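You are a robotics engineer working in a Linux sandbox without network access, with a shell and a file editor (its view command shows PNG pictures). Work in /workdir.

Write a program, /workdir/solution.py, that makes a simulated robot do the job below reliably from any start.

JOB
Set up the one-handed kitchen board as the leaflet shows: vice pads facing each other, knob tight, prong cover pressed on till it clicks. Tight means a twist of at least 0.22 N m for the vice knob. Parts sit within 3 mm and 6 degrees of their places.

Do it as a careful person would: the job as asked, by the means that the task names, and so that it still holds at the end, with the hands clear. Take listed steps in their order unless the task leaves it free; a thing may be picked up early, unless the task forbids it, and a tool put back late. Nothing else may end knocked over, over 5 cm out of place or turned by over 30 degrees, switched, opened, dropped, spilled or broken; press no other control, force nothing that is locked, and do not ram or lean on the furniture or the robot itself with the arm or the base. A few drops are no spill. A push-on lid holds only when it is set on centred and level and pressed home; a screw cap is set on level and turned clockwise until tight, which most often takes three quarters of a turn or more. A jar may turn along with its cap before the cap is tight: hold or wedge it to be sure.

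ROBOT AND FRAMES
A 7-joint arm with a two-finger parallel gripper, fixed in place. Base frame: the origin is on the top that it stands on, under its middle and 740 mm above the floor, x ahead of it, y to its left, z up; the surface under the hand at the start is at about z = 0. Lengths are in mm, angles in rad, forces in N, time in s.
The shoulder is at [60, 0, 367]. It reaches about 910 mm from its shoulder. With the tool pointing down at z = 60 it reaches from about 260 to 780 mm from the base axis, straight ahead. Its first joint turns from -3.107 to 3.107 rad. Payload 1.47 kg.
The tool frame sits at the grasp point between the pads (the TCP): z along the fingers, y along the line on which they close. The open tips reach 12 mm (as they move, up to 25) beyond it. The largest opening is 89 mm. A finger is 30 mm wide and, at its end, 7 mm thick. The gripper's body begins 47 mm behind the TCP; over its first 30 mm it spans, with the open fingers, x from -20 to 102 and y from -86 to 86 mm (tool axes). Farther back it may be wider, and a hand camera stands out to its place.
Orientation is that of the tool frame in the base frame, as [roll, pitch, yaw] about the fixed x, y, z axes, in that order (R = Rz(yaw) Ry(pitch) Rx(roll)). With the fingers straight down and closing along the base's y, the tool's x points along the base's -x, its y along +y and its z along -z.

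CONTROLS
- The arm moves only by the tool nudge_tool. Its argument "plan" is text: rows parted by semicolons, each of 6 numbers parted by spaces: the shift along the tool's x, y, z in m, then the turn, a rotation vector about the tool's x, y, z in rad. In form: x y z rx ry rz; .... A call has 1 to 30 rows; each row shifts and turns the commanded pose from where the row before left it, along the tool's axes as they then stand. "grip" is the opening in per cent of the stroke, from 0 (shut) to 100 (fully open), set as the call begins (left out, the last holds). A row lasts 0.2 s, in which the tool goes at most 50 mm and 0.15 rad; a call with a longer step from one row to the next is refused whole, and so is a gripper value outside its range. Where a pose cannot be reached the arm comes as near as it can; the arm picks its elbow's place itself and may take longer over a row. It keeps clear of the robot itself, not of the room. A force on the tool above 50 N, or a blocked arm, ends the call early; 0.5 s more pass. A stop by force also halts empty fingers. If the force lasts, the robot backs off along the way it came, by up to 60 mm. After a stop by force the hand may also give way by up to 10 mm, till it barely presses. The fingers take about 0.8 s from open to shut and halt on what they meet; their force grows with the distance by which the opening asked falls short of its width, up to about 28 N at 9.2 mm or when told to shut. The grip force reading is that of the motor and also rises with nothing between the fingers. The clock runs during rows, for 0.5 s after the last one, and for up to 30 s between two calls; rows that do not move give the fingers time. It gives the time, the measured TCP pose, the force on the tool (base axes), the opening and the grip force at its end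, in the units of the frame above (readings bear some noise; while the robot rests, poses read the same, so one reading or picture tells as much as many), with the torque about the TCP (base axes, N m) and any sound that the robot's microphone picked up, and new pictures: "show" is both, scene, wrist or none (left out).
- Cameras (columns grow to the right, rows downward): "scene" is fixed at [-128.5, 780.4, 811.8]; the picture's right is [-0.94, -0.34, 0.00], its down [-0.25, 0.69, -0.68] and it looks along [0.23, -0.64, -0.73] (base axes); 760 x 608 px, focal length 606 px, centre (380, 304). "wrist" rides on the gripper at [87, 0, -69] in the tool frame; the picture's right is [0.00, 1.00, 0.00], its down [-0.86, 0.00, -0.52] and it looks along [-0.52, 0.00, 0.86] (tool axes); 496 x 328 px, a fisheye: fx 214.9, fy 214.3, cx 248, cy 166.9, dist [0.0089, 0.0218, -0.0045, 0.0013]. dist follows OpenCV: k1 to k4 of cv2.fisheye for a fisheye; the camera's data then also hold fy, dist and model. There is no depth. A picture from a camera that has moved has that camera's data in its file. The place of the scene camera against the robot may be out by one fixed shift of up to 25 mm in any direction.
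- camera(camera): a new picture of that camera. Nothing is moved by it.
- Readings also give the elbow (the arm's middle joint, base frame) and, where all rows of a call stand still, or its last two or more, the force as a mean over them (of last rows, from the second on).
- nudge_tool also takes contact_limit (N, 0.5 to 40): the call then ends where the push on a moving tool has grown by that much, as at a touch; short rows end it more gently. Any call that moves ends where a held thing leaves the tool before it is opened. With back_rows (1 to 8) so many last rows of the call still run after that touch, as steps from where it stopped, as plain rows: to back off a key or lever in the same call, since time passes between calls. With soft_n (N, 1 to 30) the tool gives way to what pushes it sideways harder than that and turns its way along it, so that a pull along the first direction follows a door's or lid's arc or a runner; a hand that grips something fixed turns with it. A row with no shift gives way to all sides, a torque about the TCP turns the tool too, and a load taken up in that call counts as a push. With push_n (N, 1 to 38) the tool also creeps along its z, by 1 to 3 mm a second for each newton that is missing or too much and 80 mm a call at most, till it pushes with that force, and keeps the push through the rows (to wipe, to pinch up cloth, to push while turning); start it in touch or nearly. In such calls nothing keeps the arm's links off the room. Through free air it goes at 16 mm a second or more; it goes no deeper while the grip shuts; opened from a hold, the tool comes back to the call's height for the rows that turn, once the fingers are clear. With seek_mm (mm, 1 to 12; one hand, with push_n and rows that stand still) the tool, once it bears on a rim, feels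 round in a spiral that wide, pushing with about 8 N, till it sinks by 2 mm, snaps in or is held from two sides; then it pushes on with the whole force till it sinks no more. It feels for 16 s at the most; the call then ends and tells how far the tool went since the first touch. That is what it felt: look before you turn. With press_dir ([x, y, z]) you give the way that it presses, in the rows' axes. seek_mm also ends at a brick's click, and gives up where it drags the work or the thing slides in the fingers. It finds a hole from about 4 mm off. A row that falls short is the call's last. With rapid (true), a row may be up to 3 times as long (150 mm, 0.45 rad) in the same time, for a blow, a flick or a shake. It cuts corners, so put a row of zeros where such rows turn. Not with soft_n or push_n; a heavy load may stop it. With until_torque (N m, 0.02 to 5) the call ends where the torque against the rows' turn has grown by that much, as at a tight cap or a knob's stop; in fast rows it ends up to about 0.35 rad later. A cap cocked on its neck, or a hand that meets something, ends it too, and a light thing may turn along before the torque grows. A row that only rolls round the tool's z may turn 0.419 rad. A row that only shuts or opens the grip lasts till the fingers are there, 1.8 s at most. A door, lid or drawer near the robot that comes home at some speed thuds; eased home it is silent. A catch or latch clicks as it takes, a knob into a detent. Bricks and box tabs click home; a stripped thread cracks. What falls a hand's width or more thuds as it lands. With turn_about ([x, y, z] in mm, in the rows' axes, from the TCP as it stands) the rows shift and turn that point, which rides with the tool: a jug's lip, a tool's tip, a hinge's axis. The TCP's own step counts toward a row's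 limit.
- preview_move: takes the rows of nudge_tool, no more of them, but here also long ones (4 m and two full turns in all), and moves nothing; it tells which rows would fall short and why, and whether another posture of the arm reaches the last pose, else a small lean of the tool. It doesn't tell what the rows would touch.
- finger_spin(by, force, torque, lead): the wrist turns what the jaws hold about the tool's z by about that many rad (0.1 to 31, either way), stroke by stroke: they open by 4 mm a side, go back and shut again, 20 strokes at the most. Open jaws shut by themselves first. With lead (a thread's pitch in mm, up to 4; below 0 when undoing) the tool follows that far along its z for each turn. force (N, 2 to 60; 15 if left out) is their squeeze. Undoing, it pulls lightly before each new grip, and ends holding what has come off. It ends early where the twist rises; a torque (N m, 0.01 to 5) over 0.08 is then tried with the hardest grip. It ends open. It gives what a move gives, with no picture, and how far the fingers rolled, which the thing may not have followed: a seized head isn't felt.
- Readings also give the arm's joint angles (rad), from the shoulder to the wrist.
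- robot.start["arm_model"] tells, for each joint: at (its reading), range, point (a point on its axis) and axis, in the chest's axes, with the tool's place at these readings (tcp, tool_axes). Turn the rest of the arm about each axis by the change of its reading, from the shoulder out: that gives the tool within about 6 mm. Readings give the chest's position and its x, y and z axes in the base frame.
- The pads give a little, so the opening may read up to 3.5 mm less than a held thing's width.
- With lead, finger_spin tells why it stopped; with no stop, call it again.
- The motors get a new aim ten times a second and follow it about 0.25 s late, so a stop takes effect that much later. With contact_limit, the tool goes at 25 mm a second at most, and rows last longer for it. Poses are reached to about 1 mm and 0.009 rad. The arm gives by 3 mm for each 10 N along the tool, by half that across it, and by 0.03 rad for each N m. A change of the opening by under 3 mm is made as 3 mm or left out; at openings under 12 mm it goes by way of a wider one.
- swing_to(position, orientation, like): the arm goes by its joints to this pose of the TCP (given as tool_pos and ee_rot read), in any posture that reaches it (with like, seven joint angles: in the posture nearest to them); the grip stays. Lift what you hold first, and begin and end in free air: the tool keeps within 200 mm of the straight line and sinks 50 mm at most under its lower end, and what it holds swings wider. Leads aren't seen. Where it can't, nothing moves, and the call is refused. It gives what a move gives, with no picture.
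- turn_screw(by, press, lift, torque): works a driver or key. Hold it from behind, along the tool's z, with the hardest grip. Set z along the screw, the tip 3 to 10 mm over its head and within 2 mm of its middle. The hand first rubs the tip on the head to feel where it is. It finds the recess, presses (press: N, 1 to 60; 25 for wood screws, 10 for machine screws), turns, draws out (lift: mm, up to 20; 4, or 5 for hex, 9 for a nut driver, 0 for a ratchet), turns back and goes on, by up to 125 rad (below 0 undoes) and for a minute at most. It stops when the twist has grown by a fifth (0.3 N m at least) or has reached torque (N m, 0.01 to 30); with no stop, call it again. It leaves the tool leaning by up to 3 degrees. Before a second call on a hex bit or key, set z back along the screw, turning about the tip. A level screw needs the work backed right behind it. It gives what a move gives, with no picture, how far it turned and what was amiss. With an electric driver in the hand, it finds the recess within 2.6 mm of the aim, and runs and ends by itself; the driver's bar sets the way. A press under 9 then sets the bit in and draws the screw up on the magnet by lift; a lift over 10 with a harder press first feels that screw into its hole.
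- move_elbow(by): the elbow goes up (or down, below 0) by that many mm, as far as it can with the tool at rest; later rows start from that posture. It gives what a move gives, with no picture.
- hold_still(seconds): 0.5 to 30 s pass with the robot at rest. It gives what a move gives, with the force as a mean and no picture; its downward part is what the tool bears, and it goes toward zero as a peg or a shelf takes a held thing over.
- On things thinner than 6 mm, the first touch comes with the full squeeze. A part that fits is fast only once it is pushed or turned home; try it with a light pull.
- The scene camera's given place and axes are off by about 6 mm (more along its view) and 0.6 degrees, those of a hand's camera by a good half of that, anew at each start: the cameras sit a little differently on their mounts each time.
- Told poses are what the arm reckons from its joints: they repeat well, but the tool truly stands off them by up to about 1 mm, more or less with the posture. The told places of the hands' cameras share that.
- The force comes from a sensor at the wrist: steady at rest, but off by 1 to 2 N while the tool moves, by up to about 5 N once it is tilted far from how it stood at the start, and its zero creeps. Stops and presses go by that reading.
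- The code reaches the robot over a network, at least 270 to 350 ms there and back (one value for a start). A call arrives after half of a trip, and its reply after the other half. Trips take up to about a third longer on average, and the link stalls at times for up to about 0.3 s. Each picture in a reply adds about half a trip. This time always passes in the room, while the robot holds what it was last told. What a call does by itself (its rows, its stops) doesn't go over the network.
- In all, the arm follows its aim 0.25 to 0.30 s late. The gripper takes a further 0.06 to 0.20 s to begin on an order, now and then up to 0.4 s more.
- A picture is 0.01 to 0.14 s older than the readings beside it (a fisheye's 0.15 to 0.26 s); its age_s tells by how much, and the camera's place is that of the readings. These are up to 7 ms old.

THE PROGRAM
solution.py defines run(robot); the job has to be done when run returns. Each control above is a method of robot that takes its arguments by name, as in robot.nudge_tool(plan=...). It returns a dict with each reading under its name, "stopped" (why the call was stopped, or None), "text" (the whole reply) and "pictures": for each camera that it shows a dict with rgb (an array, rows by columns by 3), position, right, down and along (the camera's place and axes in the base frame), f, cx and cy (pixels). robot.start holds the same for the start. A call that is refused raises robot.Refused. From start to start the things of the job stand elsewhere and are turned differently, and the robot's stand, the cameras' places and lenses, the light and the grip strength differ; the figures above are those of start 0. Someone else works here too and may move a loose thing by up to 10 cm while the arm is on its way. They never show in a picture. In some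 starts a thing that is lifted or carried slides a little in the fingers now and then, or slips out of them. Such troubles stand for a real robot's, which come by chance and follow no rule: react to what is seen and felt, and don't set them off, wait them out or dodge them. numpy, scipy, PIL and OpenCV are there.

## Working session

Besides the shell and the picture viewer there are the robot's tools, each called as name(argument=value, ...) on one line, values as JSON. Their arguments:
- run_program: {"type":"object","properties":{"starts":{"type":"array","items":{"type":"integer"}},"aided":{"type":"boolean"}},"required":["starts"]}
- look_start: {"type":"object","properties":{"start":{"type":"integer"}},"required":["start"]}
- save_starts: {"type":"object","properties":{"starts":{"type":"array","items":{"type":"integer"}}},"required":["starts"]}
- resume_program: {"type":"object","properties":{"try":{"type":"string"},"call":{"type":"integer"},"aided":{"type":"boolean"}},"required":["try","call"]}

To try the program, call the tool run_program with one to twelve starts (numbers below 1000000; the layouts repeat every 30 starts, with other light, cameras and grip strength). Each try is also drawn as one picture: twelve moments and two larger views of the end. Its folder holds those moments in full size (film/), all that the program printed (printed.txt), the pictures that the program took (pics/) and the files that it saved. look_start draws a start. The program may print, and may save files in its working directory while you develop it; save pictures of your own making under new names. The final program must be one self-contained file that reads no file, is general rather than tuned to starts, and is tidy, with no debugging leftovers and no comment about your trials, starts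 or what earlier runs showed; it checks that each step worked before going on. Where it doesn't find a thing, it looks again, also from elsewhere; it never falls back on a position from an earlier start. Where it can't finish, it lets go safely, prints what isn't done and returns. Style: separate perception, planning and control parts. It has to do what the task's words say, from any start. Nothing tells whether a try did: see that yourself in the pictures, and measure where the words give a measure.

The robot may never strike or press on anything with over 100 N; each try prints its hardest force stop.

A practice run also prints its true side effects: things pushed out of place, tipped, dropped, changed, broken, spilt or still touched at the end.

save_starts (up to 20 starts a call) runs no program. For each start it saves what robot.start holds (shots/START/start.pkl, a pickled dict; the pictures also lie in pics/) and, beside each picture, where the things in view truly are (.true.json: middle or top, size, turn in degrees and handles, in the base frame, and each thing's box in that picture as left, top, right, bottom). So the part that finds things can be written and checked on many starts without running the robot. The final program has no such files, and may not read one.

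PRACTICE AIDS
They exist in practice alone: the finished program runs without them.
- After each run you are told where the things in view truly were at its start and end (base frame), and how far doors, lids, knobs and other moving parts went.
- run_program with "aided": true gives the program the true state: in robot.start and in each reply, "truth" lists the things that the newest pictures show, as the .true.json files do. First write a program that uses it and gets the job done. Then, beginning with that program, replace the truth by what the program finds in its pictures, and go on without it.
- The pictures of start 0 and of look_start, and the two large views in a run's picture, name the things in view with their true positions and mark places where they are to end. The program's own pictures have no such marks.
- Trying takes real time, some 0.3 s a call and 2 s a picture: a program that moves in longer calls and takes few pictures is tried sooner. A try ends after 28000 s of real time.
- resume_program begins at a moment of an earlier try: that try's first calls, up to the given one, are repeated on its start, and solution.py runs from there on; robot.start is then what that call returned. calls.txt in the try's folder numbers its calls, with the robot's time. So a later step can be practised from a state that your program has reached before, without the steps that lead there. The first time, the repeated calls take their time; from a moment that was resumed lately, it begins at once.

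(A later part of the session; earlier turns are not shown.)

View /workdir/v/a.png

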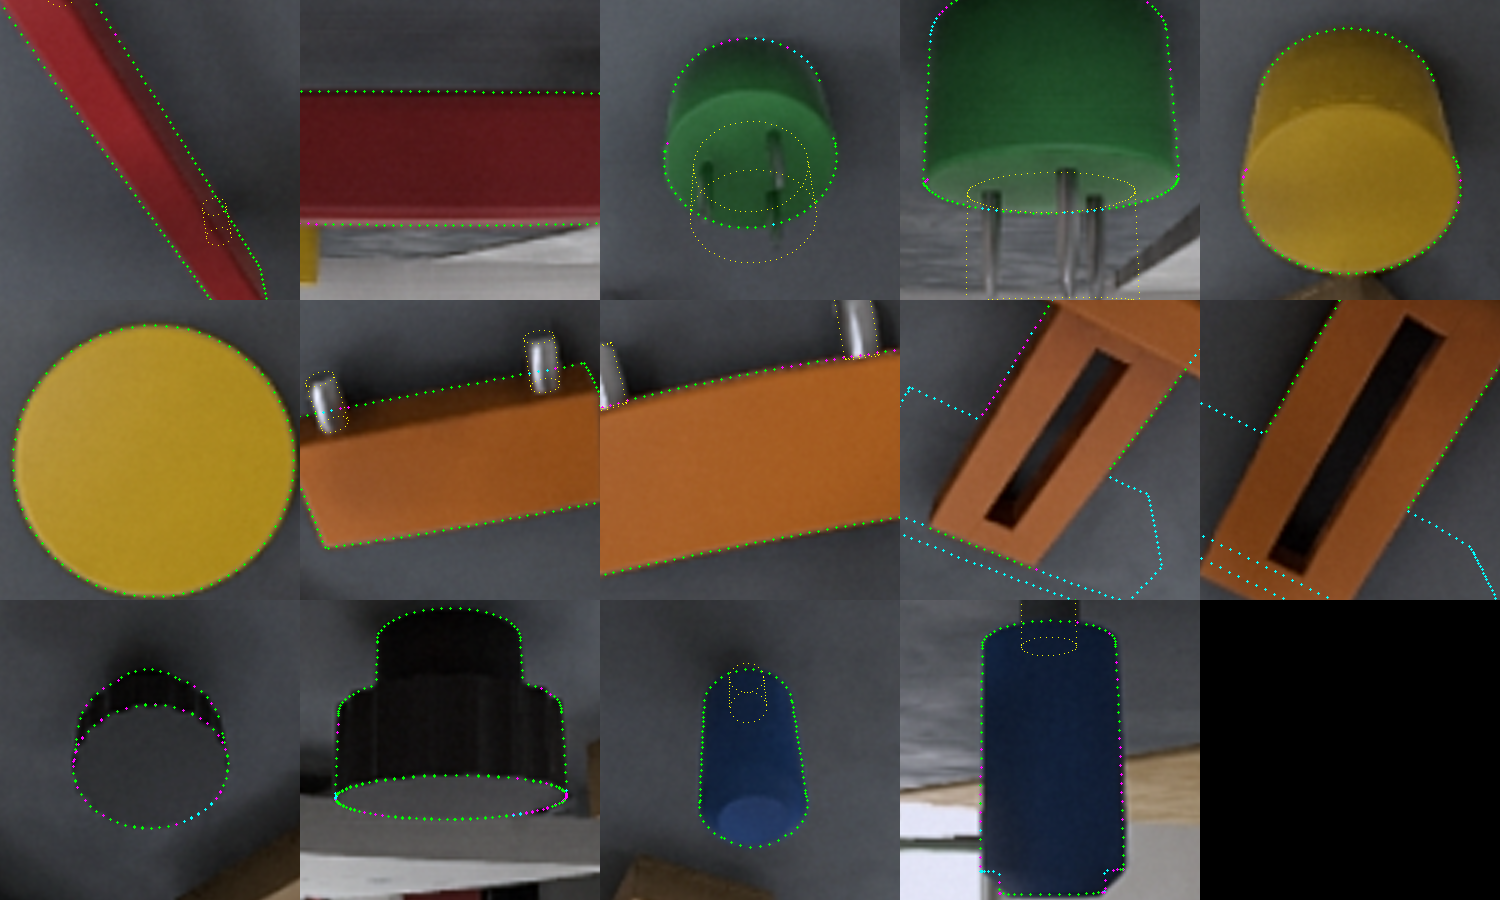

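```bash
cd /workdir && ls -la . src && wc -l src/* && cat src/a_geometry.py
```

```text
.:
total 112
drwxr-xr-x  8 agent agent  4096 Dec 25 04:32 .
drwxr-xr-x 22 root  root   4096 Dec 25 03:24 ..
-rw-r--r--  1 agent agent  2305 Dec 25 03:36 ba0.py
-rw-r--r--  1 agent agent  1308 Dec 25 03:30 base0.py
-rw-r--r--  1 agent agent  5022 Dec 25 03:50 base1.py
-rw-r--r--  1 agent agent   184 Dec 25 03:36 cal0.npy
-rw-r--r--  1 agent agent   196 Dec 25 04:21 data.py
-rw-r--r--  1 agent agent  1752 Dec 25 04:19 dev_collect.py
-rw-r--r--  1 agent agent  1542 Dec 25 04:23 dv.py
-rw-r--r--  1 agent agent  1019 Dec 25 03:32 kin0.py
drwxr-xr-x  2 agent agent  4096 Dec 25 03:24 pics
drwxr-xr-x 35 agent agent  4096 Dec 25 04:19 runs
drwxr-xr-x 32 agent agent  4096 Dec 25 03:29 shots
-rw-r--r--  1 agent agent 23134 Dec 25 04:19 solution.py
drwxr-xr-x  2 agent agent  4096 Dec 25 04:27 src
drwxr-xr-x  3 agent agent  4096 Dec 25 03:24 start0
-rw-r--r--  1 agent agent  1048 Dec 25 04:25 t1.py
-rw-r--r--  1 agent agent  1464 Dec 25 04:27 t2.py
-rw-r--r--  1 agent agent  2955 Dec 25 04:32 t3.py
-rw-r--r--  1 agent agent  2017 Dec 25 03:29 tab.py
-rw-r--r--  1 agent agent  1353 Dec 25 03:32 util.py
drwxr-xr-x  2 agent agent  4096 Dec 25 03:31 v

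src:
total 76
drwxr-xr-x 2 agent agent  4096 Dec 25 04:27 .
drwxr-xr-x 8 agent agent  4096 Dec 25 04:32 ..
-rw-r--r-- 1 agent agent  9101 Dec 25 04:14 a_geometry.py
-rw-r--r-- 1 agent agent  4212 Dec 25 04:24 b_robot.py
-rw-r--r-- 1 agent agent  6898 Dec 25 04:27 c_models.py
-rw-r--r-- 1 agent agent 15925 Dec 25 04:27 d_vision.py
-rw-r--r-- 1 agent agent 12204 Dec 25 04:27 e_world.py
-rw-r--r-- 1 agent agent  4783 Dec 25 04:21 f_motion.py
-rw-r--r-- 1 agent agent  3327 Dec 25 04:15 h_arm.py
  218 src/a_geometry.py
   94 src/b_robot.py
  124 src/c_models.py
  292 src/d_vision.py
  238 src/e_world.py
  101 src/f_motion.py
   84 src/h_arm.py
 1151 total
"""Set up the one-handed kitchen board as its leaflet shows.

Lengths are in mm and angles in rad; a pose is a 4 x 4 matrix in the base frame.
The file runs from geometry and models over perception and planning to control.
"""
import itertools

import cv2
import numpy as np
from scipy.spatial.transform import Rotation

# =============================================================================
# Geometry
# =============================================================================

PI = np.pi
EX, EY, UP = np.eye(3)


def unit(v):
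    v = np.asarray(v, float)
    return v / np.maximum(np.linalg.norm(v, axis=-1, keepdims=True), 1e-12)


def rot(vector):
    """Rotation matrices for rotation vectors."""
    vector = np.asarray(vector, float)
    return Rotation.from_rotvec(vector.reshape(-1, 3)).as_matrix().reshape(vector.shape + (3,))


def rotvec(matrix):
    return Rotation.from_matrix(matrix.reshape(-1, 3, 3)).as_rotvec().reshape(matrix.shape[:-1])


def about(axis, angle):
    """Rotation matrices about one axis, for any array of angles."""
    return rot(np.asarray(angle, float)[..., None] * axis)


def frame(position=(0, 0, 0), axes=np.eye(3)):
    position, axes = np.asarray(position, float), np.asarray(axes, float)
    pose = np.zeros(np.broadcast_shapes(position.shape[:-1], axes.shape[:-2]) + (4, 4))
    pose[..., :3, :3], pose[..., :3, 3], pose[..., 3, 3] = axes, position, 1
    return pose


def inverse(pose):
    axes = np.swapaxes(pose[..., :3, :3], -1, -2)
    return frame(-(axes @ pose[..., :3, 3:])[..., 0], axes)


def carry(pose, points):
    """Points (n, 3) given in the frames of poses (..., 4, 4), as (..., n, 3)."""
    return points @ np.swapaxes(pose[..., :3, :3], -1, -2) + pose[..., None, :3, 3]


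def shifted(pose, by):
    return frame(pose[..., :3, 3] + by, pose[..., :3, :3])


def nudged(pose, step):
    """The pose shifted by step[:3] and turned on the spot by step[3:6], in outer axes."""
    step = np.asarray(step, float)
    return frame(pose[..., :3, 3] + step[..., :3], rot(step[..., 3:6]) @ pose[..., :3, :3])


def offset(pose, origin):
    """The step that nudges origin into pose."""
    turn = rotvec(pose[..., :3, :3] @ np.swapaxes(origin[..., :3, :3], -1, -2))
    return np.concatenate([pose[..., :3, 3] - origin[..., :3, 3], turn], -1)


def swing_onto(a, b):
    """The smallest rotation that takes direction a to direction b."""
    axis = np.cross(a, b)
    if np.linalg.norm(axis) < 1e-9:
        axis = np.cross(a, EX if abs(a[0]) < 0.9 else EY)
    return rot(unit(axis) * np.arctan2(np.linalg.norm(np.cross(a, b)), np.dot(a, b)))


def spread(half, step):
    """Middles of the equal cells, no longer than step, that fill -half..half."""
    n = max(1, int(np.ceil(2 * half / step)))
    return (np.arange(n) + 0.5) * 2 * half / n - half


class Solid:
    """A box, or a cylinder about its own z, with a colour and a radius on its edges."""

    def __init__(self, pose, half, round_=False, colour=None, fillet=0.0):
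        self.pose, self.half = pose, np.asarray(half, float)
        self.round, self.colour, self.fillet = round_, colour, fillet

    def moved(self, pose):
        return Solid(pose @ self.pose, self.half, self.round, self.colour, self.fillet)

    def grown(self, by):
        return Solid(self.pose, self.half + by, self.round, self.colour, self.fillet)

    def local(self, points):
        return (points - self.pose[:3, 3]) @ self.pose[:3, :3]

    def distance(self, points):
        """Signed distance of points from the surface."""
        p = np.abs(self.local(points))
        if self.round:
            gaps = [np.hypot(p[..., 0], p[..., 1]) - self.half[0], p[..., 2] - self.half[2]]
        else:
            gaps = [p[..., k] - self.half[k] for k in range(3)]
        outside = np.sqrt(sum(np.maximum(g, 0) ** 2 for g in gaps))
        return outside + np.minimum(np.maximum.reduce(gaps), 0)

    def hit(self, origin, rays):
        """Distance along unit rays to the surface; infinite for a miss."""
        o, d = self.local(origin), rays @ self.pose[:3, :3]
        d = np.where(np.abs(d) < 1e-9, 1e-9, d)
        a, b = (-self.half - o) / d, (self.half - o) / d
        near, far = np.minimum(a, b).max(-1), np.maximum(a, b).min(-1)
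        if self.round:
            flat = (d[..., :2] ** 2).sum(-1)
            middle = -(o[..., :2] * d[..., :2]).sum(-1) / flat
            chord = middle ** 2 - ((o[..., :2] ** 2).sum(-1) - self.half[0] ** 2) / flat
            root = np.sqrt(np.maximum(chord, 0))
            near = np.where(chord > 0, np.maximum(near, middle - root), np.inf)
            far = np.minimum(far, middle + root)
        return np.where((near < far) & (near > 0), near, np.inf)

    def reach(self, directions):
        """How far the solid extends along unit directions."""
        d = np.abs(directions @ self.pose[:3, :3])
        if self.round:
            extent = np.hypot(d[..., 0], d[..., 1]) * self.half[0] + d[..., 2] * self.half[2]
        else:
            extent = d @ self.half
        return directions @ self.pose[:3, 3] + extent

    def ring(self, step):
        angle = spread(PI, min(step / self.half[0], PI / 3))
        return np.stack([np.cos(angle), np.sin(angle), 0 * angle], 1)

    def patches(self, step):
        """Middles, normals and areas of small patches that tile the surface."""
        h, faces = self.half, []
        for k, sign in itertools.product([2] if self.round else range(3), (-1, 1)):
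            i, j, normal = (k + 1) % 3, (k + 2) % 3, sign * np.eye(3)[k]
            a, b = np.meshgrid(spread(h[i], step), spread(h[j], step))
            p = np.outer(a, np.eye(3)[i]) + np.outer(b, np.eye(3)[j]) + normal * h[k]
            area = 4 * h[i] * h[j] / len(p)
            if self.round:
                p = p[np.hypot(p[:, 0], p[:, 1]) < h[0]]
            faces.append((p, np.tile(normal, (len(p), 1)), np.full(len(p), area)))
        if self.round:
            ring, levels = self.ring(step), spread(h[2], step)
            area = np.full(len(ring), 4 * PI * h[0] * h[2] / len(ring) / len(levels))
            faces += [(ring * h[0] + z * UP, ring, area) for z in levels]
        points, normals, areas = (np.concatenate(column) for column in zip(*faces))
        return carry(self.pose, points), normals @ self.pose[:3, :3].T, areas

    def edges(self, step, eye=None):
        """Points and tangents along the edges, with a cylinder's two outlines as eye sees them."""
        h, lines = self.half, []
        if self.round:
            ring = self.ring(step)
            lines += [(ring * h[0] + z * UP, np.cross(UP, ring)) for z in (-h[2], h[2])]
            x, y, _ = (0, 0, 0) if eye is None else self.local(eye)
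            if np.hypot(x, y) > h[0]:
                z = spread(h[2], step)
                for side in (-1, 1):
                    radial = about(UP, np.arctan2(y, x) + side * np.arccos(h[0] / np.hypot(x, y)))[:, 0]
                    lines.append((radial * h[0] + np.outer(z, UP), np.tile(UP, (len(z), 1))))
        else:
            for k, a, b in itertools.product(range(3), (-1, 1), (-1, 1)):
                along, t = np.eye(3)[k], spread(h[k], step)
                lines.append((np.roll([0, a, b], k) * h + np.outer(t, along), np.tile(along, (len(t), 1))))
        points, tangents = (np.concatenate(column) for column in zip(*lines))
        return carry(self.pose, points), tangents @ self.pose[:3, :3].T

    def cloud(self, step):
        """Points all over the surface, edges and corners included."""
        points = [self.patches(step)[0], self.edges(step)[0]]
        if not self.round:
            points.append(carry(self.pose, np.array(list(itertools.product((-1, 1), repeat=3))) * self.half))
        return np.concatenate(points)


def box(x, y, z, colour=None, fillet=0.0):
    """A box from its ranges along x, y and z."""
    ranges = np.array([x, y, z], float)
    return Solid(frame(ranges.mean(1)), np.ptp(ranges, axis=1) / 2, False, colour, fillet)


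def cylinder(diameter, z, colour=None, at=(0, 0), fillet=0.0):
    half = (diameter / 2, diameter / 2, (z[1] - z[0]) / 2)
    return Solid(frame((*at, np.mean(z))), half, True, colour, fillet)


def placed(solids, pose):
    return [solid.moved(pose) for solid in solids]


def first_hit(solids, origin, rays):
    """Distance to the nearest solid along each ray, and that solid's index (-1 for none)."""
    depths = np.stack([solid.hit(origin, rays) for solid in solids] + [np.full(rays.shape[:-1], 1e6)])
    index = depths.argmin(0)
    return depths.min(0), np.where(index == len(solids), -1, index)


def clearance(solids, points, limit=60.0):
    """Distance of each point from the nearest solid, up to a limit."""
    nearest = np.full(points.shape[:-1], limit, float)
    if points.size:
        low, high = points.reshape(-1, 3).min(0), points.reshape(-1, 3).max(0)
        for solid in solids:
            if (solid.reach(np.eye(3)) > low - limit).all() and (solid.reach(-np.eye(3)) > -high - limit).all():
                nearest = np.minimum(nearest, solid.distance(points))
    return nearest
```

```bash
cd /workdir && cat src/b_robot.py src/c_models.py
```

```text
# =============================================================================
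# Model of the robot
# =============================================================================

SHOULDER = np.array([60.0, 0.0, 367.0])
UPPER_ARM = np.array([52.5, 0.0, 293.0])
FOREARM = np.array([-77.5, 0.0, 342.5])
WRIST_OFFSET, HAND_LENGTH = 76.0, 247.0
JOINT_LOW = np.array([-3.054, -2.025, -3.054, -0.052, -3.054, -1.658, -3.054])
JOINT_HIGH = np.array([3.054, 2.059, 3.054, 3.159, 3.054, 3.107, 3.054])
TOOL_FLIP = np.diag([-1.0, -1.0, 1.0])
FULL_OPENING = 88.7
PAD_HALF_WIDTH, PAD_LENGTH = 15.0, 38.0

PLATE = box((-140, 140), (-140, 210), (70, 100))
COLUMN = cylinder(126, (100, 425), at=(60, 0))
POLE = cylinder(70, (100, 1500), at=(-100, 170))
STAND = [PLATE, COLUMN, POLE, cylinder(240, (0, 70)), cylinder(110, (100, 112), at=(-100, 170))]


def tip_depth(opening):
    """How far the finger tips reach beyond the TCP."""
    return np.sqrt(55.0 ** 2 - (opening / 2 - 9) ** 2) - 30.0


def finger_solids(opening):
    tip, y = tip_depth(opening), opening / 2
    steps = [((y, y + 7.5), (tip - 20, tip)), ((y, y + 12), (tip - 36, tip - 20)),
             ((y, y + 19), (tip - 50, tip - 36)), ((y - 2, y + 36), (tip - 72, tip - 50))]
    return [box((-PAD_HALF_WIDTH, PAD_HALF_WIDTH), side * np.array(ys), zs)
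            for side in (-1, 1) for ys, zs in steps]


def hand_solids(opening):
    """The gripper with its fingers and its camera, in the tool frame."""
    knuckles = max(62.0, opening / 2 + 42)
    return finger_solids(opening) + [
        box((-20, 20), (-knuckles, knuckles), (-90, -47)),
        box((-38, 38), (-60, 60), (-160, -80)),
        box((-65, -38), (-30, 30), (-180, -105)),
        Solid(frame((93, 0, -79), about(EY, -0.544)), (14, 14, 14)),
        box((38, 108), (-12, 12), (-175, -95)),
        cylinder(96, (-HAND_LENGTH, -160))]


def link_frames(q):
    """Elbow, wrist and tool frames for joint angles (..., 7)."""
    q = np.asarray(q, float)
    upper = about(UP, q[..., 0]) @ about(EY, q[..., 1]) @ about(UP, q[..., 2])
    elbow = frame(SHOULDER + upper @ UPPER_ARM, upper @ about(EY, q[..., 3]))
    wrist = elbow @ frame(FOREARM, about(UP, q[..., 4]) @ about(EY, q[..., 5]))
    return elbow, wrist, wrist @ frame((-WRIST_OFFSET, 0, HAND_LENGTH), about(UP, q[..., 6]) @ TOOL_FLIP)


def tool_pose(q):
    return link_frames(q)[2]


def solve_arm(tool, last):
    """Joint angles (n, 2 m, 7) for tool poses (n, 4, 4) and angles (n, m) of the last joint.

    Each angle of the last joint leaves two places for the elbow. NaN marks no solution.
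    """
    last = np.concatenate([last, last], 1)
    branch = np.repeat([1.0, -1.0], last.shape[1] // 2)
    wrist = (tool[:, :3, :3] @ TOOL_FLIP)[:, None] @ about(UP, -last)
    span = tool[:, None, :3, 3] - HAND_LENGTH * wrist[..., 2] + WRIST_OFFSET * wrist[..., 0] - SHOULDER
    a, b = np.linalg.norm(UPPER_ARM), np.linalg.norm(FOREARM)
    bend = ((span ** 2).sum(-1) - a * a - b * b) / (2 * a * b)
    q4 = np.arccos(np.clip(bend, -1, 1)) + np.arctan2(*UPPER_ARM[::2]) - np.arctan2(*FOREARM[::2])
    inner = UPPER_ARM + about(EY, q4) @ FOREARM
    lead = np.arctan2(inner[..., 0], inner[..., 2])
    line, hinge = unit(span), wrist[..., 1]
    along = (line * hinge).sum(-1)
    across = unit(hinge - along[..., None] * line)
    c = -along / np.tan(q4 - lead) / np.sqrt(np.maximum(1 - along ** 2, 1e-9))
    s = branch * np.sqrt(np.maximum(1 - c * c, 0))
    ahead = c[..., None] * across + s[..., None] * np.cross(line, across)
    y = np.cross(line, ahead)
    z = np.cos(lead)[..., None] * line - np.sin(lead)[..., None] * ahead
    x = np.cross(y, z)
    sign = np.where(x[..., 2] < 0, 1.0, -1.0)
    rest = np.swapaxes(np.stack([x, y, z], -1) @ about(EY, q4), -1, -2) @ wrist
    q = np.stack([np.arctan2(sign * z[..., 1], sign * z[..., 0]), sign * np.arccos(np.clip(z[..., 2], -1, 1)),
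                  np.arctan2(sign * y[..., 2], -sign * x[..., 2]), q4,
                  np.arctan2(-rest[..., 0, 1], rest[..., 1, 1]),
                  np.arctan2(-rest[..., 2, 0], rest[..., 2, 2]), last], -1)
    q[(np.abs(bend) > 1) | (np.abs(c) > 1)] = np.nan
    return q


CAMERA_IN_TOOL = np.array([87.0, 0.0, -69.0])


# =============================================================================
# Models of the board, its parts and their surroundings
# =============================================================================

def sphere_directions(n):
    z, angle = spread(1.0, 2.0 / n), np.arange(n) * PI * (3 - np.sqrt(5))
    return np.stack([np.sqrt(1 - z * z) * np.cos(angle), np.sqrt(1 - z * z) * np.sin(angle), z], 1)


class Shape:
    """Solids together with the patches of their surface that show from each direction."""

    DIRECTIONS = sphere_directions(300)

    def __init__(self, solids, step):
        self.solids = solids
        parts = [s.patches(step * (0.6 if s.colour == 'steel' else 1)) for s in solids]
        points, normals, areas = (np.concatenate(column) for column in zip(*parts))
        colours = np.concatenate([[s.colour] * len(p[0]) for s, p in zip(solids, parts)])
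        facing = np.maximum(self.DIRECTIONS @ normals.T, 0)
        rays = np.broadcast_to(self.DIRECTIONS[:, None], facing.shape + (3,))
        lifted = points + 0.05 * normals
        shown = areas * facing * (first_hit(solids, lifted, rays)[1] < 0) * (clearance(solids, lifted) > 0)
        keep = shown.any(0)
        self.points, self.colours, self.shown = points[keep], colours[keep], shown[:, keep]
        self.centre = np.average(points, 0, areas)
        self.radius = np.linalg.norm(points - self.centre, axis=1).max()
        self.cloud = np.concatenate([s.cloud(max(step, 10)) for s in solids])

    def reach(self, directions):
        return np.max([s.reach(directions) for s in self.solids], 0)


class Kind(Shape):
    """A kind of part. Its z points up once it is fitted, and z = 0 is the face it then rests on.

    rests: directions that point up when it lies still, the likeliest first.
    turns: how many turns about its z look alike.
    grips: the solid that the fingers may take, and the axis along which they close on it.
    """

    def __init__(self, name, solids, step, rests, turns, grips):
        super().__init__(solids, step)
        self.name, self.colour, self.grips = name, solids[0].colour, grips
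        self.rests = [unit(up) for up in rests]
        self.round = turns > 2
        self.alike = frame(axes=about(UP, np.arange(turns) * 2 * PI / turns))
        self.depth = self.reach(-UP)

    def resting(self, up, places, headings):
        """Poses in which it lies with its middle over the places (n, 3), which are on its support."""
        axes = about(UP, headings) @ swing_onto(up, UP)
        return frame(places + self.reach(-up) * UP - (axes @ self.centre) * (1, 1, 0), axes)

    def middle(self, pose):
        return pose[..., :3, :3] @ self.centre + pose[..., :3, 3]


def pins(spacing):
    return [cylinder(7, (-13, 0), 'steel', (side * spacing / 2, 0)) for side in (-1, 1)]


def guard(name, length, spacing, grips):
    body = box((-length / 2, length / 2), (-6, 6), (0, 20), 'red', 1.5)
    return Kind(name, [body] + pins(spacing), 5, [UP, EY, -UP, EX], 2, grips)


LONG_GUARD = guard('long bread guard', 120, 84, [(0, 1), (0, 2)])
SHORT_GUARD = guard('short bread guard', 80, 52, [(0, 1), (0, 0), (0, 2)])
HOLDER = Kind('prong holder', [cylinder(40, (0, 28), 'green', fillet=1), cylinder(26, (28, 45), 'air')],
              5, [UP, EX, -UP], 24, [(0, 1)])
COVER = Kind('prong cover', [cylinder(48, (0, 37), 'yellow', fillet=1)], 6, [UP, EX, -UP], 24, [(0, 1)])
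FIXED_JAW = Kind('fixed vice jaw', [box((-38, 38), (-8, 8), (0, 34), 'orange', 1.5),
                                    box((-35, 35), (8, 11), (3, 32), 'black')] + pins(52),
                 5, [EY, -EY, UP, -UP, EX, -EX], 1, [(0, 0), (0, 2)])
SLIDING_JAW = Kind('sliding vice jaw', [box((-50.5, 31.5), (-17, 17), (0, 12), 'orange'),
                                        box((31.5, 47.5), (-38, 38), (0, 34), 'orange', 1.5),
                                        box((47.5, 50.5), (-35, 35), (3, 32), 'black')],
                   6, [UP, -EX, (0.26, 0, -1), (0.25, 1, 0), (0.25, -1, 0)], 1, [(0, 1), (1, 1), (0, 2)])
KNOB = Kind('vice knob', [cylinder(35, (13, 26.9), 'black'), cylinder(22, (0, 13), 'black'),
                          cylinder(35, (26.9, 27), 'sheen')], 4, [UP, -UP, (1, 0, -0.5)], 24, [(0, 1)])
PEG = Kind('jar peg', [cylinder(22, (0, 36), 'blue'), cylinder(14, (36, 40), 'blue'), cylinder(9, (-14, 0), 'steel')],
           4, [UP, EX, -UP], 24, [(0, 1)])
LARGE_BLOCK, SMALL_BLOCK = (Kind('parts block', [box((-75, 75), (-half, half), (0, 20), 'wood')], 14, [UP], 2, [])
                            for half in (70, 25))
KIT = {LARGE_BLOCK: 1, SMALL_BLOCK: 1, LONG_GUARD: 1, SHORT_GUARD: 1, HOLDER: 1, COVER: 1, FIXED_JAW: 1,
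       SLIDING_JAW: 1, PEG: 3, KNOB: 1}

# The board's frame lies in the middle of its top; x runs from the guards to the vice, y towards the vice side.
BOARD_TOP, BOARD_LENGTH, BOARD_WIDTH = 28.0, 340.0, 220.0
PEG_HOLES = [(47, -86.8), (47, -7.2), (116, -47)]
PIN_HOLES = [(-127, -94), (-43, -94), (-155, -71), (-155, -19), (150, 86), (150, 34)]
POCKET, STUD, STUD_HEIGHT = (-95, 55), (20, 60), 23.0
BOARD_SLAB = box((-170, 170), (-110, 110), (-18, 0), 'white')
BOARD_MARKS = ([BOARD_SLAB] + [cylinder(7.8, (0, 0.02), 'hole', at) for at in PIN_HOLES]
               + [cylinder(9.8, (0, 0.02), 'hole', at) for at in PEG_HOLES] + [cylinder(41, (0, 0.02), 'hole', POCKET)])
BOARD_BODY = [box((-170, 170), (-110, 110), (-BOARD_TOP, 0)), cylinder(8, (0, STUD_HEIGHT), at=STUD),
              cylinder(8, (0, 11), at=(46.5, 60))]


def bordered(half_x, half_y, width, step):
    """A white sheet with a dark band round it."""
    x, y, z = half_x + width, half_y + width, (-0.1, 0)
    bands = [((-x, x), (half_y, y)), ((-x, x), (-y, -half_y)), ((half_x, x), (-half_y, half_y)),
             ((-x, -half_x), (-half_y, half_y))]
    return Shape([box((-half_x, half_x), (-half_y, half_y), z, 'white')] + [box(*b, z, 'dim') for b in bands], step)


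BOARD_OUTLINE = bordered(170, 110, 36, 20)

# The leaflet's frame lies in the middle of its lower edge, with y pointing away from the reader.
LEAFLET_SLOPE = frame(axes=about(EX, PI / 2 - 0.47))
LEAFLET_SHEET = placed([box((-210, 210), (0, 297), (-2, 0), 'white')], LEAFLET_SLOPE)
LEAFLET_BODY = placed([box((-210, 210), (0, 297), (-60, 0))], LEAFLET_SLOPE) + [box((-210, 210), (90, 200), (0, 175))]
LEAFLET_OUTLINE = Shape(placed([box((-210, 210), (0, 30), (-0.1, 0), 'white')]
                               + [box(side * np.array(x), (30, 150), (-0.1, 0), colour) for side in (-1, 1)
                                  for x, colour in (((180, 210), 'white'), ((210, 240), 'dim'))], LEAFLET_SLOPE)
                        + [box((-210, 210), (-25, 0), (0, 0.1), 'dim')], 12)

# In the board's frame: the part of the table on which the kit lies, and the wall behind it.
WORK_AREA = box((-590, 590), (-340, 360), (-100, 100))
WALL = box((-3000, 3000), (375, 600), (-100, 2000))
```

```bash
cd /workdir && cat src/d_vision.py
```

```text
# =============================================================================
# Perception: pictures, and fitting models to them
# =============================================================================

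# Middle and half width of the hue in degrees, and the least saturation.
HUES = {'red': (-2, 14, 0.33), 'orange': (23, 10, 0.57), 'yellow': (45, 9, 0.53), 'green': (130, 40, 0.2),
        'blue': (218, 22, 0.42), 'wood': (33, 9, 0.27)}
# Weights on red, green and blue that give nothing for grey and most for the colour.
CHROMA = {'red': (1, -0.8, -0.2), 'orange': (1, -0.5, -0.5), 'yellow': (0.5, 0.5, -1), 'green': (-0.6, 1, -0.4),
          'blue': (-0.8, -0.2, 1), 'wood': (0.7, 0.3, -1)}
# Greys from dark to light; None is whatever lies behind.
GREYS = ['black', 'hole', 'sheen', None, 'white']


def ramp(value, middle, width):
    return np.clip((value - middle) / width, -1, 1)


def sample(image, pixels):
    """Image values at pixel positions (..., 2); nothing outside the image."""
    flat = pixels.reshape(-1, 2).astype(np.float32)
    padded = np.zeros((-(-max(len(flat), 1) // 1024) * 1024, 2), np.float32)
    padded[:len(flat)] = flat
    values = cv2.remap(image, padded.reshape(-1, 1024, 2), None, cv2.INTER_LINEAR)
    return values.reshape(-1, *image.shape[2:])[:len(flat)].reshape(pixels.shape[:-1] + image.shape[2:])


class Calibration:
    """What the hand camera differs by from its told data."""

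    def __init__(self):
        self.nominal, self.mount = None, np.eye(4)
        self.gains = np.ones(3, np.float32)
        self.glare = 0.0


class View:
    """One picture of the hand camera."""

    def __init__(self, picture, tool, opening, calibration):
        self.data, self.calibration = picture, calibration
        axes = Rotation.from_matrix(np.stack([picture[k] for k in ('right', 'down', 'along')], 1)).as_matrix()
        if calibration.nominal is None:
            calibration.nominal = inverse(tool) @ frame(picture['position'], axes)
        # The camera's axes are told more finely than the tool's; the arm is steered by the tool's position.
        self.tool = frame(tool[:3, 3], axes @ calibration.nominal[:3, :3].T)
        self.hand = placed(hand_solids(opening) + [box((-20, 25), (-70, 70), (-80, -44))], self.tool)
        self.angles = np.linspace(0, 1.5, 300)
        self.develop()

    def develop(self):
        self.rgb = self.data['rgb'].astype(np.float32) / 255 * self.calibration.gains
        self.hue, self.saturation, self.value = cv2.split(cv2.cvtColor(self.rgb, cv2.COLOR_RGB2HSV))
        self.grey = self.rgb.mean(2)
        self.maps = {}

    @property
    def pose(self):
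        return self.tool @ self.calibration.nominal @ self.calibration.mount

    @property
    def eye(self):
        return self.pose[:3, 3]

    def bend(self, angle):
        k, square = self.data['dist'], angle * angle
        return angle * (1 + square * (k[0] + square * (k[1] + square * (k[2] + square * k[3]))))

    def project(self, points):
        pose, d = self.pose, self.data
        p = (points - pose[:3, 3]) @ pose[:3, :3]
        radius = np.maximum(np.hypot(p[..., 0], p[..., 1]), 1e-9)
        scale = self.bend(np.minimum(np.arctan2(radius, p[..., 2]), 1.5)) / radius
        return p[..., :2] * scale[..., None] * (d['f'], d['fy']) + (d['cx'], d['cy'])

    def rays(self, pixels):
        d = self.data
        p = (pixels - (d['cx'], d['cy'])) / (d['f'], d['fy'])
        angle = np.interp(np.linalg.norm(p, axis=-1), self.bend(self.angles), self.angles)[..., None]
        return np.concatenate([unit(p) * np.sin(angle), np.cos(angle)], -1) @ self.pose[:3, :3].T

    def inside(self, pixels, margin=2):
        size = np.array(self.grey.shape[::-1])
        radius = np.linalg.norm(pixels - (self.data['cx'], self.data['cy']), axis=-1)
        return ((pixels > margin) & (pixels < size - 1 - margin)).all(-1) & (radius < size[0] / 2 - 4 - margin)

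    def sees(self, points, occluders=(), slack=1.5):
        """Which points are in the picture with nothing in front of them."""
        lines = points - self.eye
        solids = [s.grown(slack) for s in self.hand + STAND + list(occluders)]
        free = first_hit(solids, self.eye, unit(lines))[0] > np.linalg.norm(lines, axis=-1) - 3 * slack - 1
        return free & self.inside(self.project(points))

    def onto_level(self, pixels, height):
        rays = self.rays(pixels)
        return self.eye + rays * ((height - self.eye[2]) / np.minimum(rays[..., 2], -1e-3))[..., None]

    def scale(self, point):
        """Pixels for each mm at a point."""
        return self.data['f'] / np.linalg.norm(point - self.eye, axis=-1)

    def evidence(self, colour, window=31):
        """For each pixel, from -1 to 1: how much it speaks for a surface of this colour."""
        if (colour, window) not in self.maps:
            self.maps[colour, window] = self.judge(colour, window).astype(np.float32)
        return self.maps[colour, window]

    def judge(self, colour, window):
        if colour in HUES:
            middle, width, least = HUES[colour]
            tests = [ramp(-np.abs((self.hue - middle + 180) % 360 - 180), -width, 3),
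                     ramp(self.saturation, least, 0.08), ramp(self.value * self.saturation, 0.05, 0.02)]
            if colour == 'wood':
                tests += [ramp(-self.saturation, -0.62, 0.06), ramp(self.value * self.saturation, 0.1, 0.03)]
            return np.minimum.reduce(tests)
        if colour in ('white', 'dim'):
            light = self.rgb.min(2)
            white = ramp(light / np.percentile(light, 95), 0.62, 0.12)
            return white if colour == 'white' else -white
        if colour == 'air':
            return np.zeros_like(self.grey)
        around = cv2.medianBlur(np.clip(self.value * 255, 0, 255).astype(np.uint8), window) / 255
        contrast = np.log((self.value + 0.03) / (around + 0.03))
        plain = ramp(-self.value * self.saturation, -0.09, 0.03)
        if colour == 'steel':
            return np.minimum(np.clip(np.abs(contrast) / 0.25 - 0.5, -0.5, 1), plain * 0.75 + 0.25)
        return np.minimum(np.clip(-contrast / 0.25 - 0.3, -1, 1), plain)


class Matcher:
    """Scores poses of a shape by the colours that the views show where it would be."""

    def __init__(self, shape, views, around, occluders, span=None):
        self.shape, self.sights = shape, []
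        span = shape.radius + 45 if span is None else span
        for view in views:
            rows, columns = np.mgrid[0:view.grey.shape[0]:2, 0:view.grey.shape[1]:2]
            pixels = np.stack([columns, rows], -1) + 0.5
            reach = span * view.scale(around) * 1.4 + 3
            near = view.inside(pixels) & (np.linalg.norm(pixels - view.project(around), axis=-1) < reach)
            if not near.any():
                continue
            known = np.zeros(near.shape, np.float32)
            known[near] = view.sees(view.onto_level(pixels[near], around[2]), occluders)
            known = cv2.resize(known, view.grey.shape[::-1], interpolation=cv2.INTER_NEAREST)
            window = int(np.clip(110 * view.scale(around) // 16 * 16 + 1, 33, 161))
            maps = [(shape.colours == c, view.evidence(c, window) * known) for c in np.unique(shape.colours)]
            self.sights.append((view, known, maps))

    def project(self, poses):
        points = carry(poses, self.shape.points)
        middles = carry(poses, self.shape.centre[None])[:, 0]
        for view, known, maps in self.sights:
            towards = ((view.eye - middles)[:, None] @ poses[:, :3, :3])[:, 0]
            areas = self.shape.shown[(towards @ Shape.DIRECTIONS.T).argmax(1)] * view.scale(middles)[:, None] ** 2
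            yield view.project(points), areas, known, maps

    def scores(self, poses):
        """Pixels that agree with each pose, less those that do not."""
        total = np.zeros(len(poses))
        for pixels, areas, _, maps in self.project(poses):
            for patches, evidence in maps:
                total += (sample(evidence, pixels[:, patches]) * areas[:, patches]).sum(1)
        return total

    def agreement(self, pose):
        """The share, from -1 to 1, of the pixels in sight that agree with the pose, and their number."""
        counted = ~np.isin(self.shape.colours, ['air'])
        seen = sum((sample(known, pixels) * areas * counted).sum() for pixels, areas, known, _ in self.project(pose[None]))
        return self.scores(pose[None])[0] / max(seen, 1.0), seen

    def search(self, poses, scatter, rounds=5, keep=10, brood=12):
        """The best poses, and their scores, that random steps of a shrinking size lead to."""
        rng = np.random.default_rng(1)
        centre, back = frame(self.shape.centre), frame(-self.shape.centre)
        scores = self.scores(poses)
        for k in range(rounds):
            best = np.argsort(-scores)[:keep]
            steps = rng.normal(size=(len(best) * brood, 6)) * scatter * 0.65 ** k
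            young = nudged(np.repeat(poses[best], brood, 0) @ centre, steps) @ back
            poses, scores = np.concatenate([poses[best], young]), np.r_[scores[best], self.scores(young)]
        return poses[scores.argmax()], scores.max()


def edge_channel(colour, other):
    """Weights on red, green and blue that fall across the border from one colour to the other."""
    if colour in CHROMA and other != colour:
        return CHROMA[colour]
    if colour in GREYS and other in GREYS and colour != other:
        return np.full(3, np.sign(GREYS.index(colour) - GREYS.index(other)) / 3)
    return np.zeros(3)


class Edges:
    """Points on the outlines of placed solids, and how far from them one view shows the outlines."""

    def __init__(self, solids, view, occluders, reach):
        solids = [s for s in solids if s.colour != 'air']
        step = 3.0 / view.scale(solids[0].pose[:3, 3])
        lines = [s.edges(step * (3 if s.half.max() > 100 else 1), view.eye) for s in solids]
        points, tangents = (np.concatenate(column) for column in zip(*lines))
        owner = np.repeat(np.arange(len(solids)), [len(line[0]) for line in lines])
        rays = unit(points - view.eye)
        distance = np.linalg.norm(points - view.eye, axis=1)
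        outward = unit(np.cross(rays, tangents))
        middles = np.array([s.pose[:3, 3] for s in solids])
        outward *= np.where(((points - middles[owner]) * outward).sum(1) < 0, -1, 1)[:, None]
        inner_depth, inner = first_hit(solids, view.eye, unit(points - 0.15 * outward - view.eye))
        outer = first_hit(solids, view.eye, unit(points + 0.3 * outward - view.eye))[1]
        colours = [s.colour for s in solids] + [None]
        channels = np.array([[edge_channel(a, b) for b in colours] for a in colours], float)[inner, outer]
        clear = view.sees(points, occluders, 0.3) & view.sees(points + outward / view.scale(points)[:, None], occluders, 0.3)
        keep = clear & (inner == owner) & channels.any(1) & (inner_depth > distance - 4)
        for k, solid in enumerate(solids):
            local = np.abs(outward[owner == k] @ solid.pose[:3, :3])
            corner = np.hypot(local[:, 0], local[:, 1]) + local[:, 2] if solid.round else local.sum(1)
            points[owner == k] -= (solid.fillet * (corner - 1))[:, None] * outward[owner == k]
        self.points, outward, tangents = points[keep], outward[keep], tangents[keep]
        self.colours = np.array(colours, object)[owner[keep]]
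        pixels = view.project(self.points)
        slopes = np.stack([view.project(self.points + 0.1 * axis) - pixels for axis in np.eye(3)], -1) / 0.1
        normals = unit((slopes @ tangents[..., None])[..., 0] @ np.array([[0, 1.0], [-1, 0]]))
        normals *= np.sign(((slopes @ outward[..., None])[..., 0] * normals).sum(1))[:, None]
        self.gradients = (normals[:, None] @ slopes)[:, 0]
        self.measure(view, pixels, normals, channels[keep], reach)

    def measure(self, view, pixels, normals, channels, reach):
        ticks = np.arange(-reach - 1.5, reach + 1.6, 0.5)
        profiles = sum(sample(view.rgb, pixels[:, None] + ticks[:, None] * normals[:, None]
                              + side * normals[:, None, ::-1] * (1, -1)) for side in (-0.7, 0, 0.7)) / 3
        profiles = (profiles * channels[:, None]).sum(-1)
        fall = profiles[:, :-4] + profiles[:, 1:-3] - profiles[:, 3:-1] - profiles[:, 4:]
        ticks, rows = ticks[2:-2], np.arange(len(fall))
        peak = (fall[:, 1:-1] * np.exp(-0.5 * (ticks[1:-1] / (reach + 1)) ** 2)).argmax(1) + 1
        left, top, right = fall[rows, peak - 1], fall[rows, peak], fall[rows, peak + 1]
        self.misses = ticks[peak] + np.clip(0.25 * (left - right) / np.minimum(left - 2 * top + right, -1e-6), -0.5, 0.5)
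        self.misses -= view.calibration.glare * ((self.colours == 'white') * 1.0 - (self.colours == 'hole'))
        self.weights = np.clip((top - 0.025) / 0.06, 0, 1) * (np.abs(self.misses) < reach + 0.25)

    def slopes(self, origin):
        """How the outlines move in the picture with a shift, and with a turn about the origin."""
        return np.hstack([self.gradients, np.cross(self.points - origin, self.gradients)])

    @property
    def close(self):
        return self.weights * (np.abs(self.misses) < 1.0)


def robust_step(slopes, misses, weights, prior, sigma, scale):
    """Least squares step that gives little heed to stray misses and is drawn towards the prior."""
    step = np.zeros(len(prior))
    for k in range(6):
        w = weights / (1 + ((misses - slopes @ step) / (scale * (3 if k == 0 else 1))) ** 2)
        information = (slopes.T * w) @ slopes + np.diag(1 / sigma ** 2)
        step = np.linalg.solve(information, (slopes.T * w) @ misses + prior / sigma ** 2)
    return step


def fit_edges(solids, prior, sigma, views, occluders=(), reaches=(5, 3, 2, 1.5), start=None, axes=np.eye(3)):
    """The pose near the prior at which the solids' outlines lie on those in the views.

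    sigma is the prior's spread along and about the given axes. Also gives the share of outline that fits.
    """
    pose, basis = prior if start is None else start, np.kron(np.eye(2), axes)
    for reach in reaches:
        edges = [Edges(placed(solids, pose), view, occluders, reach) for view in views]
        slopes = np.concatenate([e.slopes(pose[:3, 3]) for e in edges]) @ basis
        step = robust_step(slopes, np.concatenate([e.misses for e in edges]), np.concatenate([e.weights for e in edges]),
                           offset(prior, pose) @ basis, np.asarray(sigma, float), 0.25 + 0.15 * reach)
        pose = nudged(pose, basis @ step)
    return pose, sum(e.close.sum() for e in edges) / max(len(slopes), 25)


def calibrate(board, views, occluders):
    """Correct the camera's mount from views of the board all round; gives the board's pose."""
    calibration = views[0].calibration
    sigma = np.array([20, 20, 1.0, 0.003, 0.003, 0.1, 4, 4, 4, 0.01, 0.01, 0.01, 0.3])
    level = frame((*board[:2, 3], BOARD_TOP), board[:3, :3])
    for reach in (8, 6, 4, 2, 1.5, 1.5):
        edges = [Edges(placed(BOARD_MARKS, board), view, occluders, reach) for view in views]
        slopes = np.concatenate([np.column_stack([
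            e.slopes(board[:3, 3]), -e.slopes(view.eye) @ np.kron(np.eye(2), view.pose[:3, :3]),
            (e.colours == 'white') * 1.0 - (e.colours == 'hole')]) for e, view in zip(edges, views)])
        prior = np.r_[offset(level, board), offset(np.eye(4), calibration.mount), -calibration.glare]
        step = robust_step(slopes, np.concatenate([e.misses for e in edges]), np.concatenate([e.weights for e in edges]),
                           prior, sigma, 0.25 + 0.15 * reach)
        board = nudged(board, step[:6])
        calibration.mount = calibration.mount @ frame(step[6:9], rot(step[9:12]))
        calibration.glare += step[12]
    return board, sum(e.close.sum() for e in edges) / max(len(slopes), 25)
```

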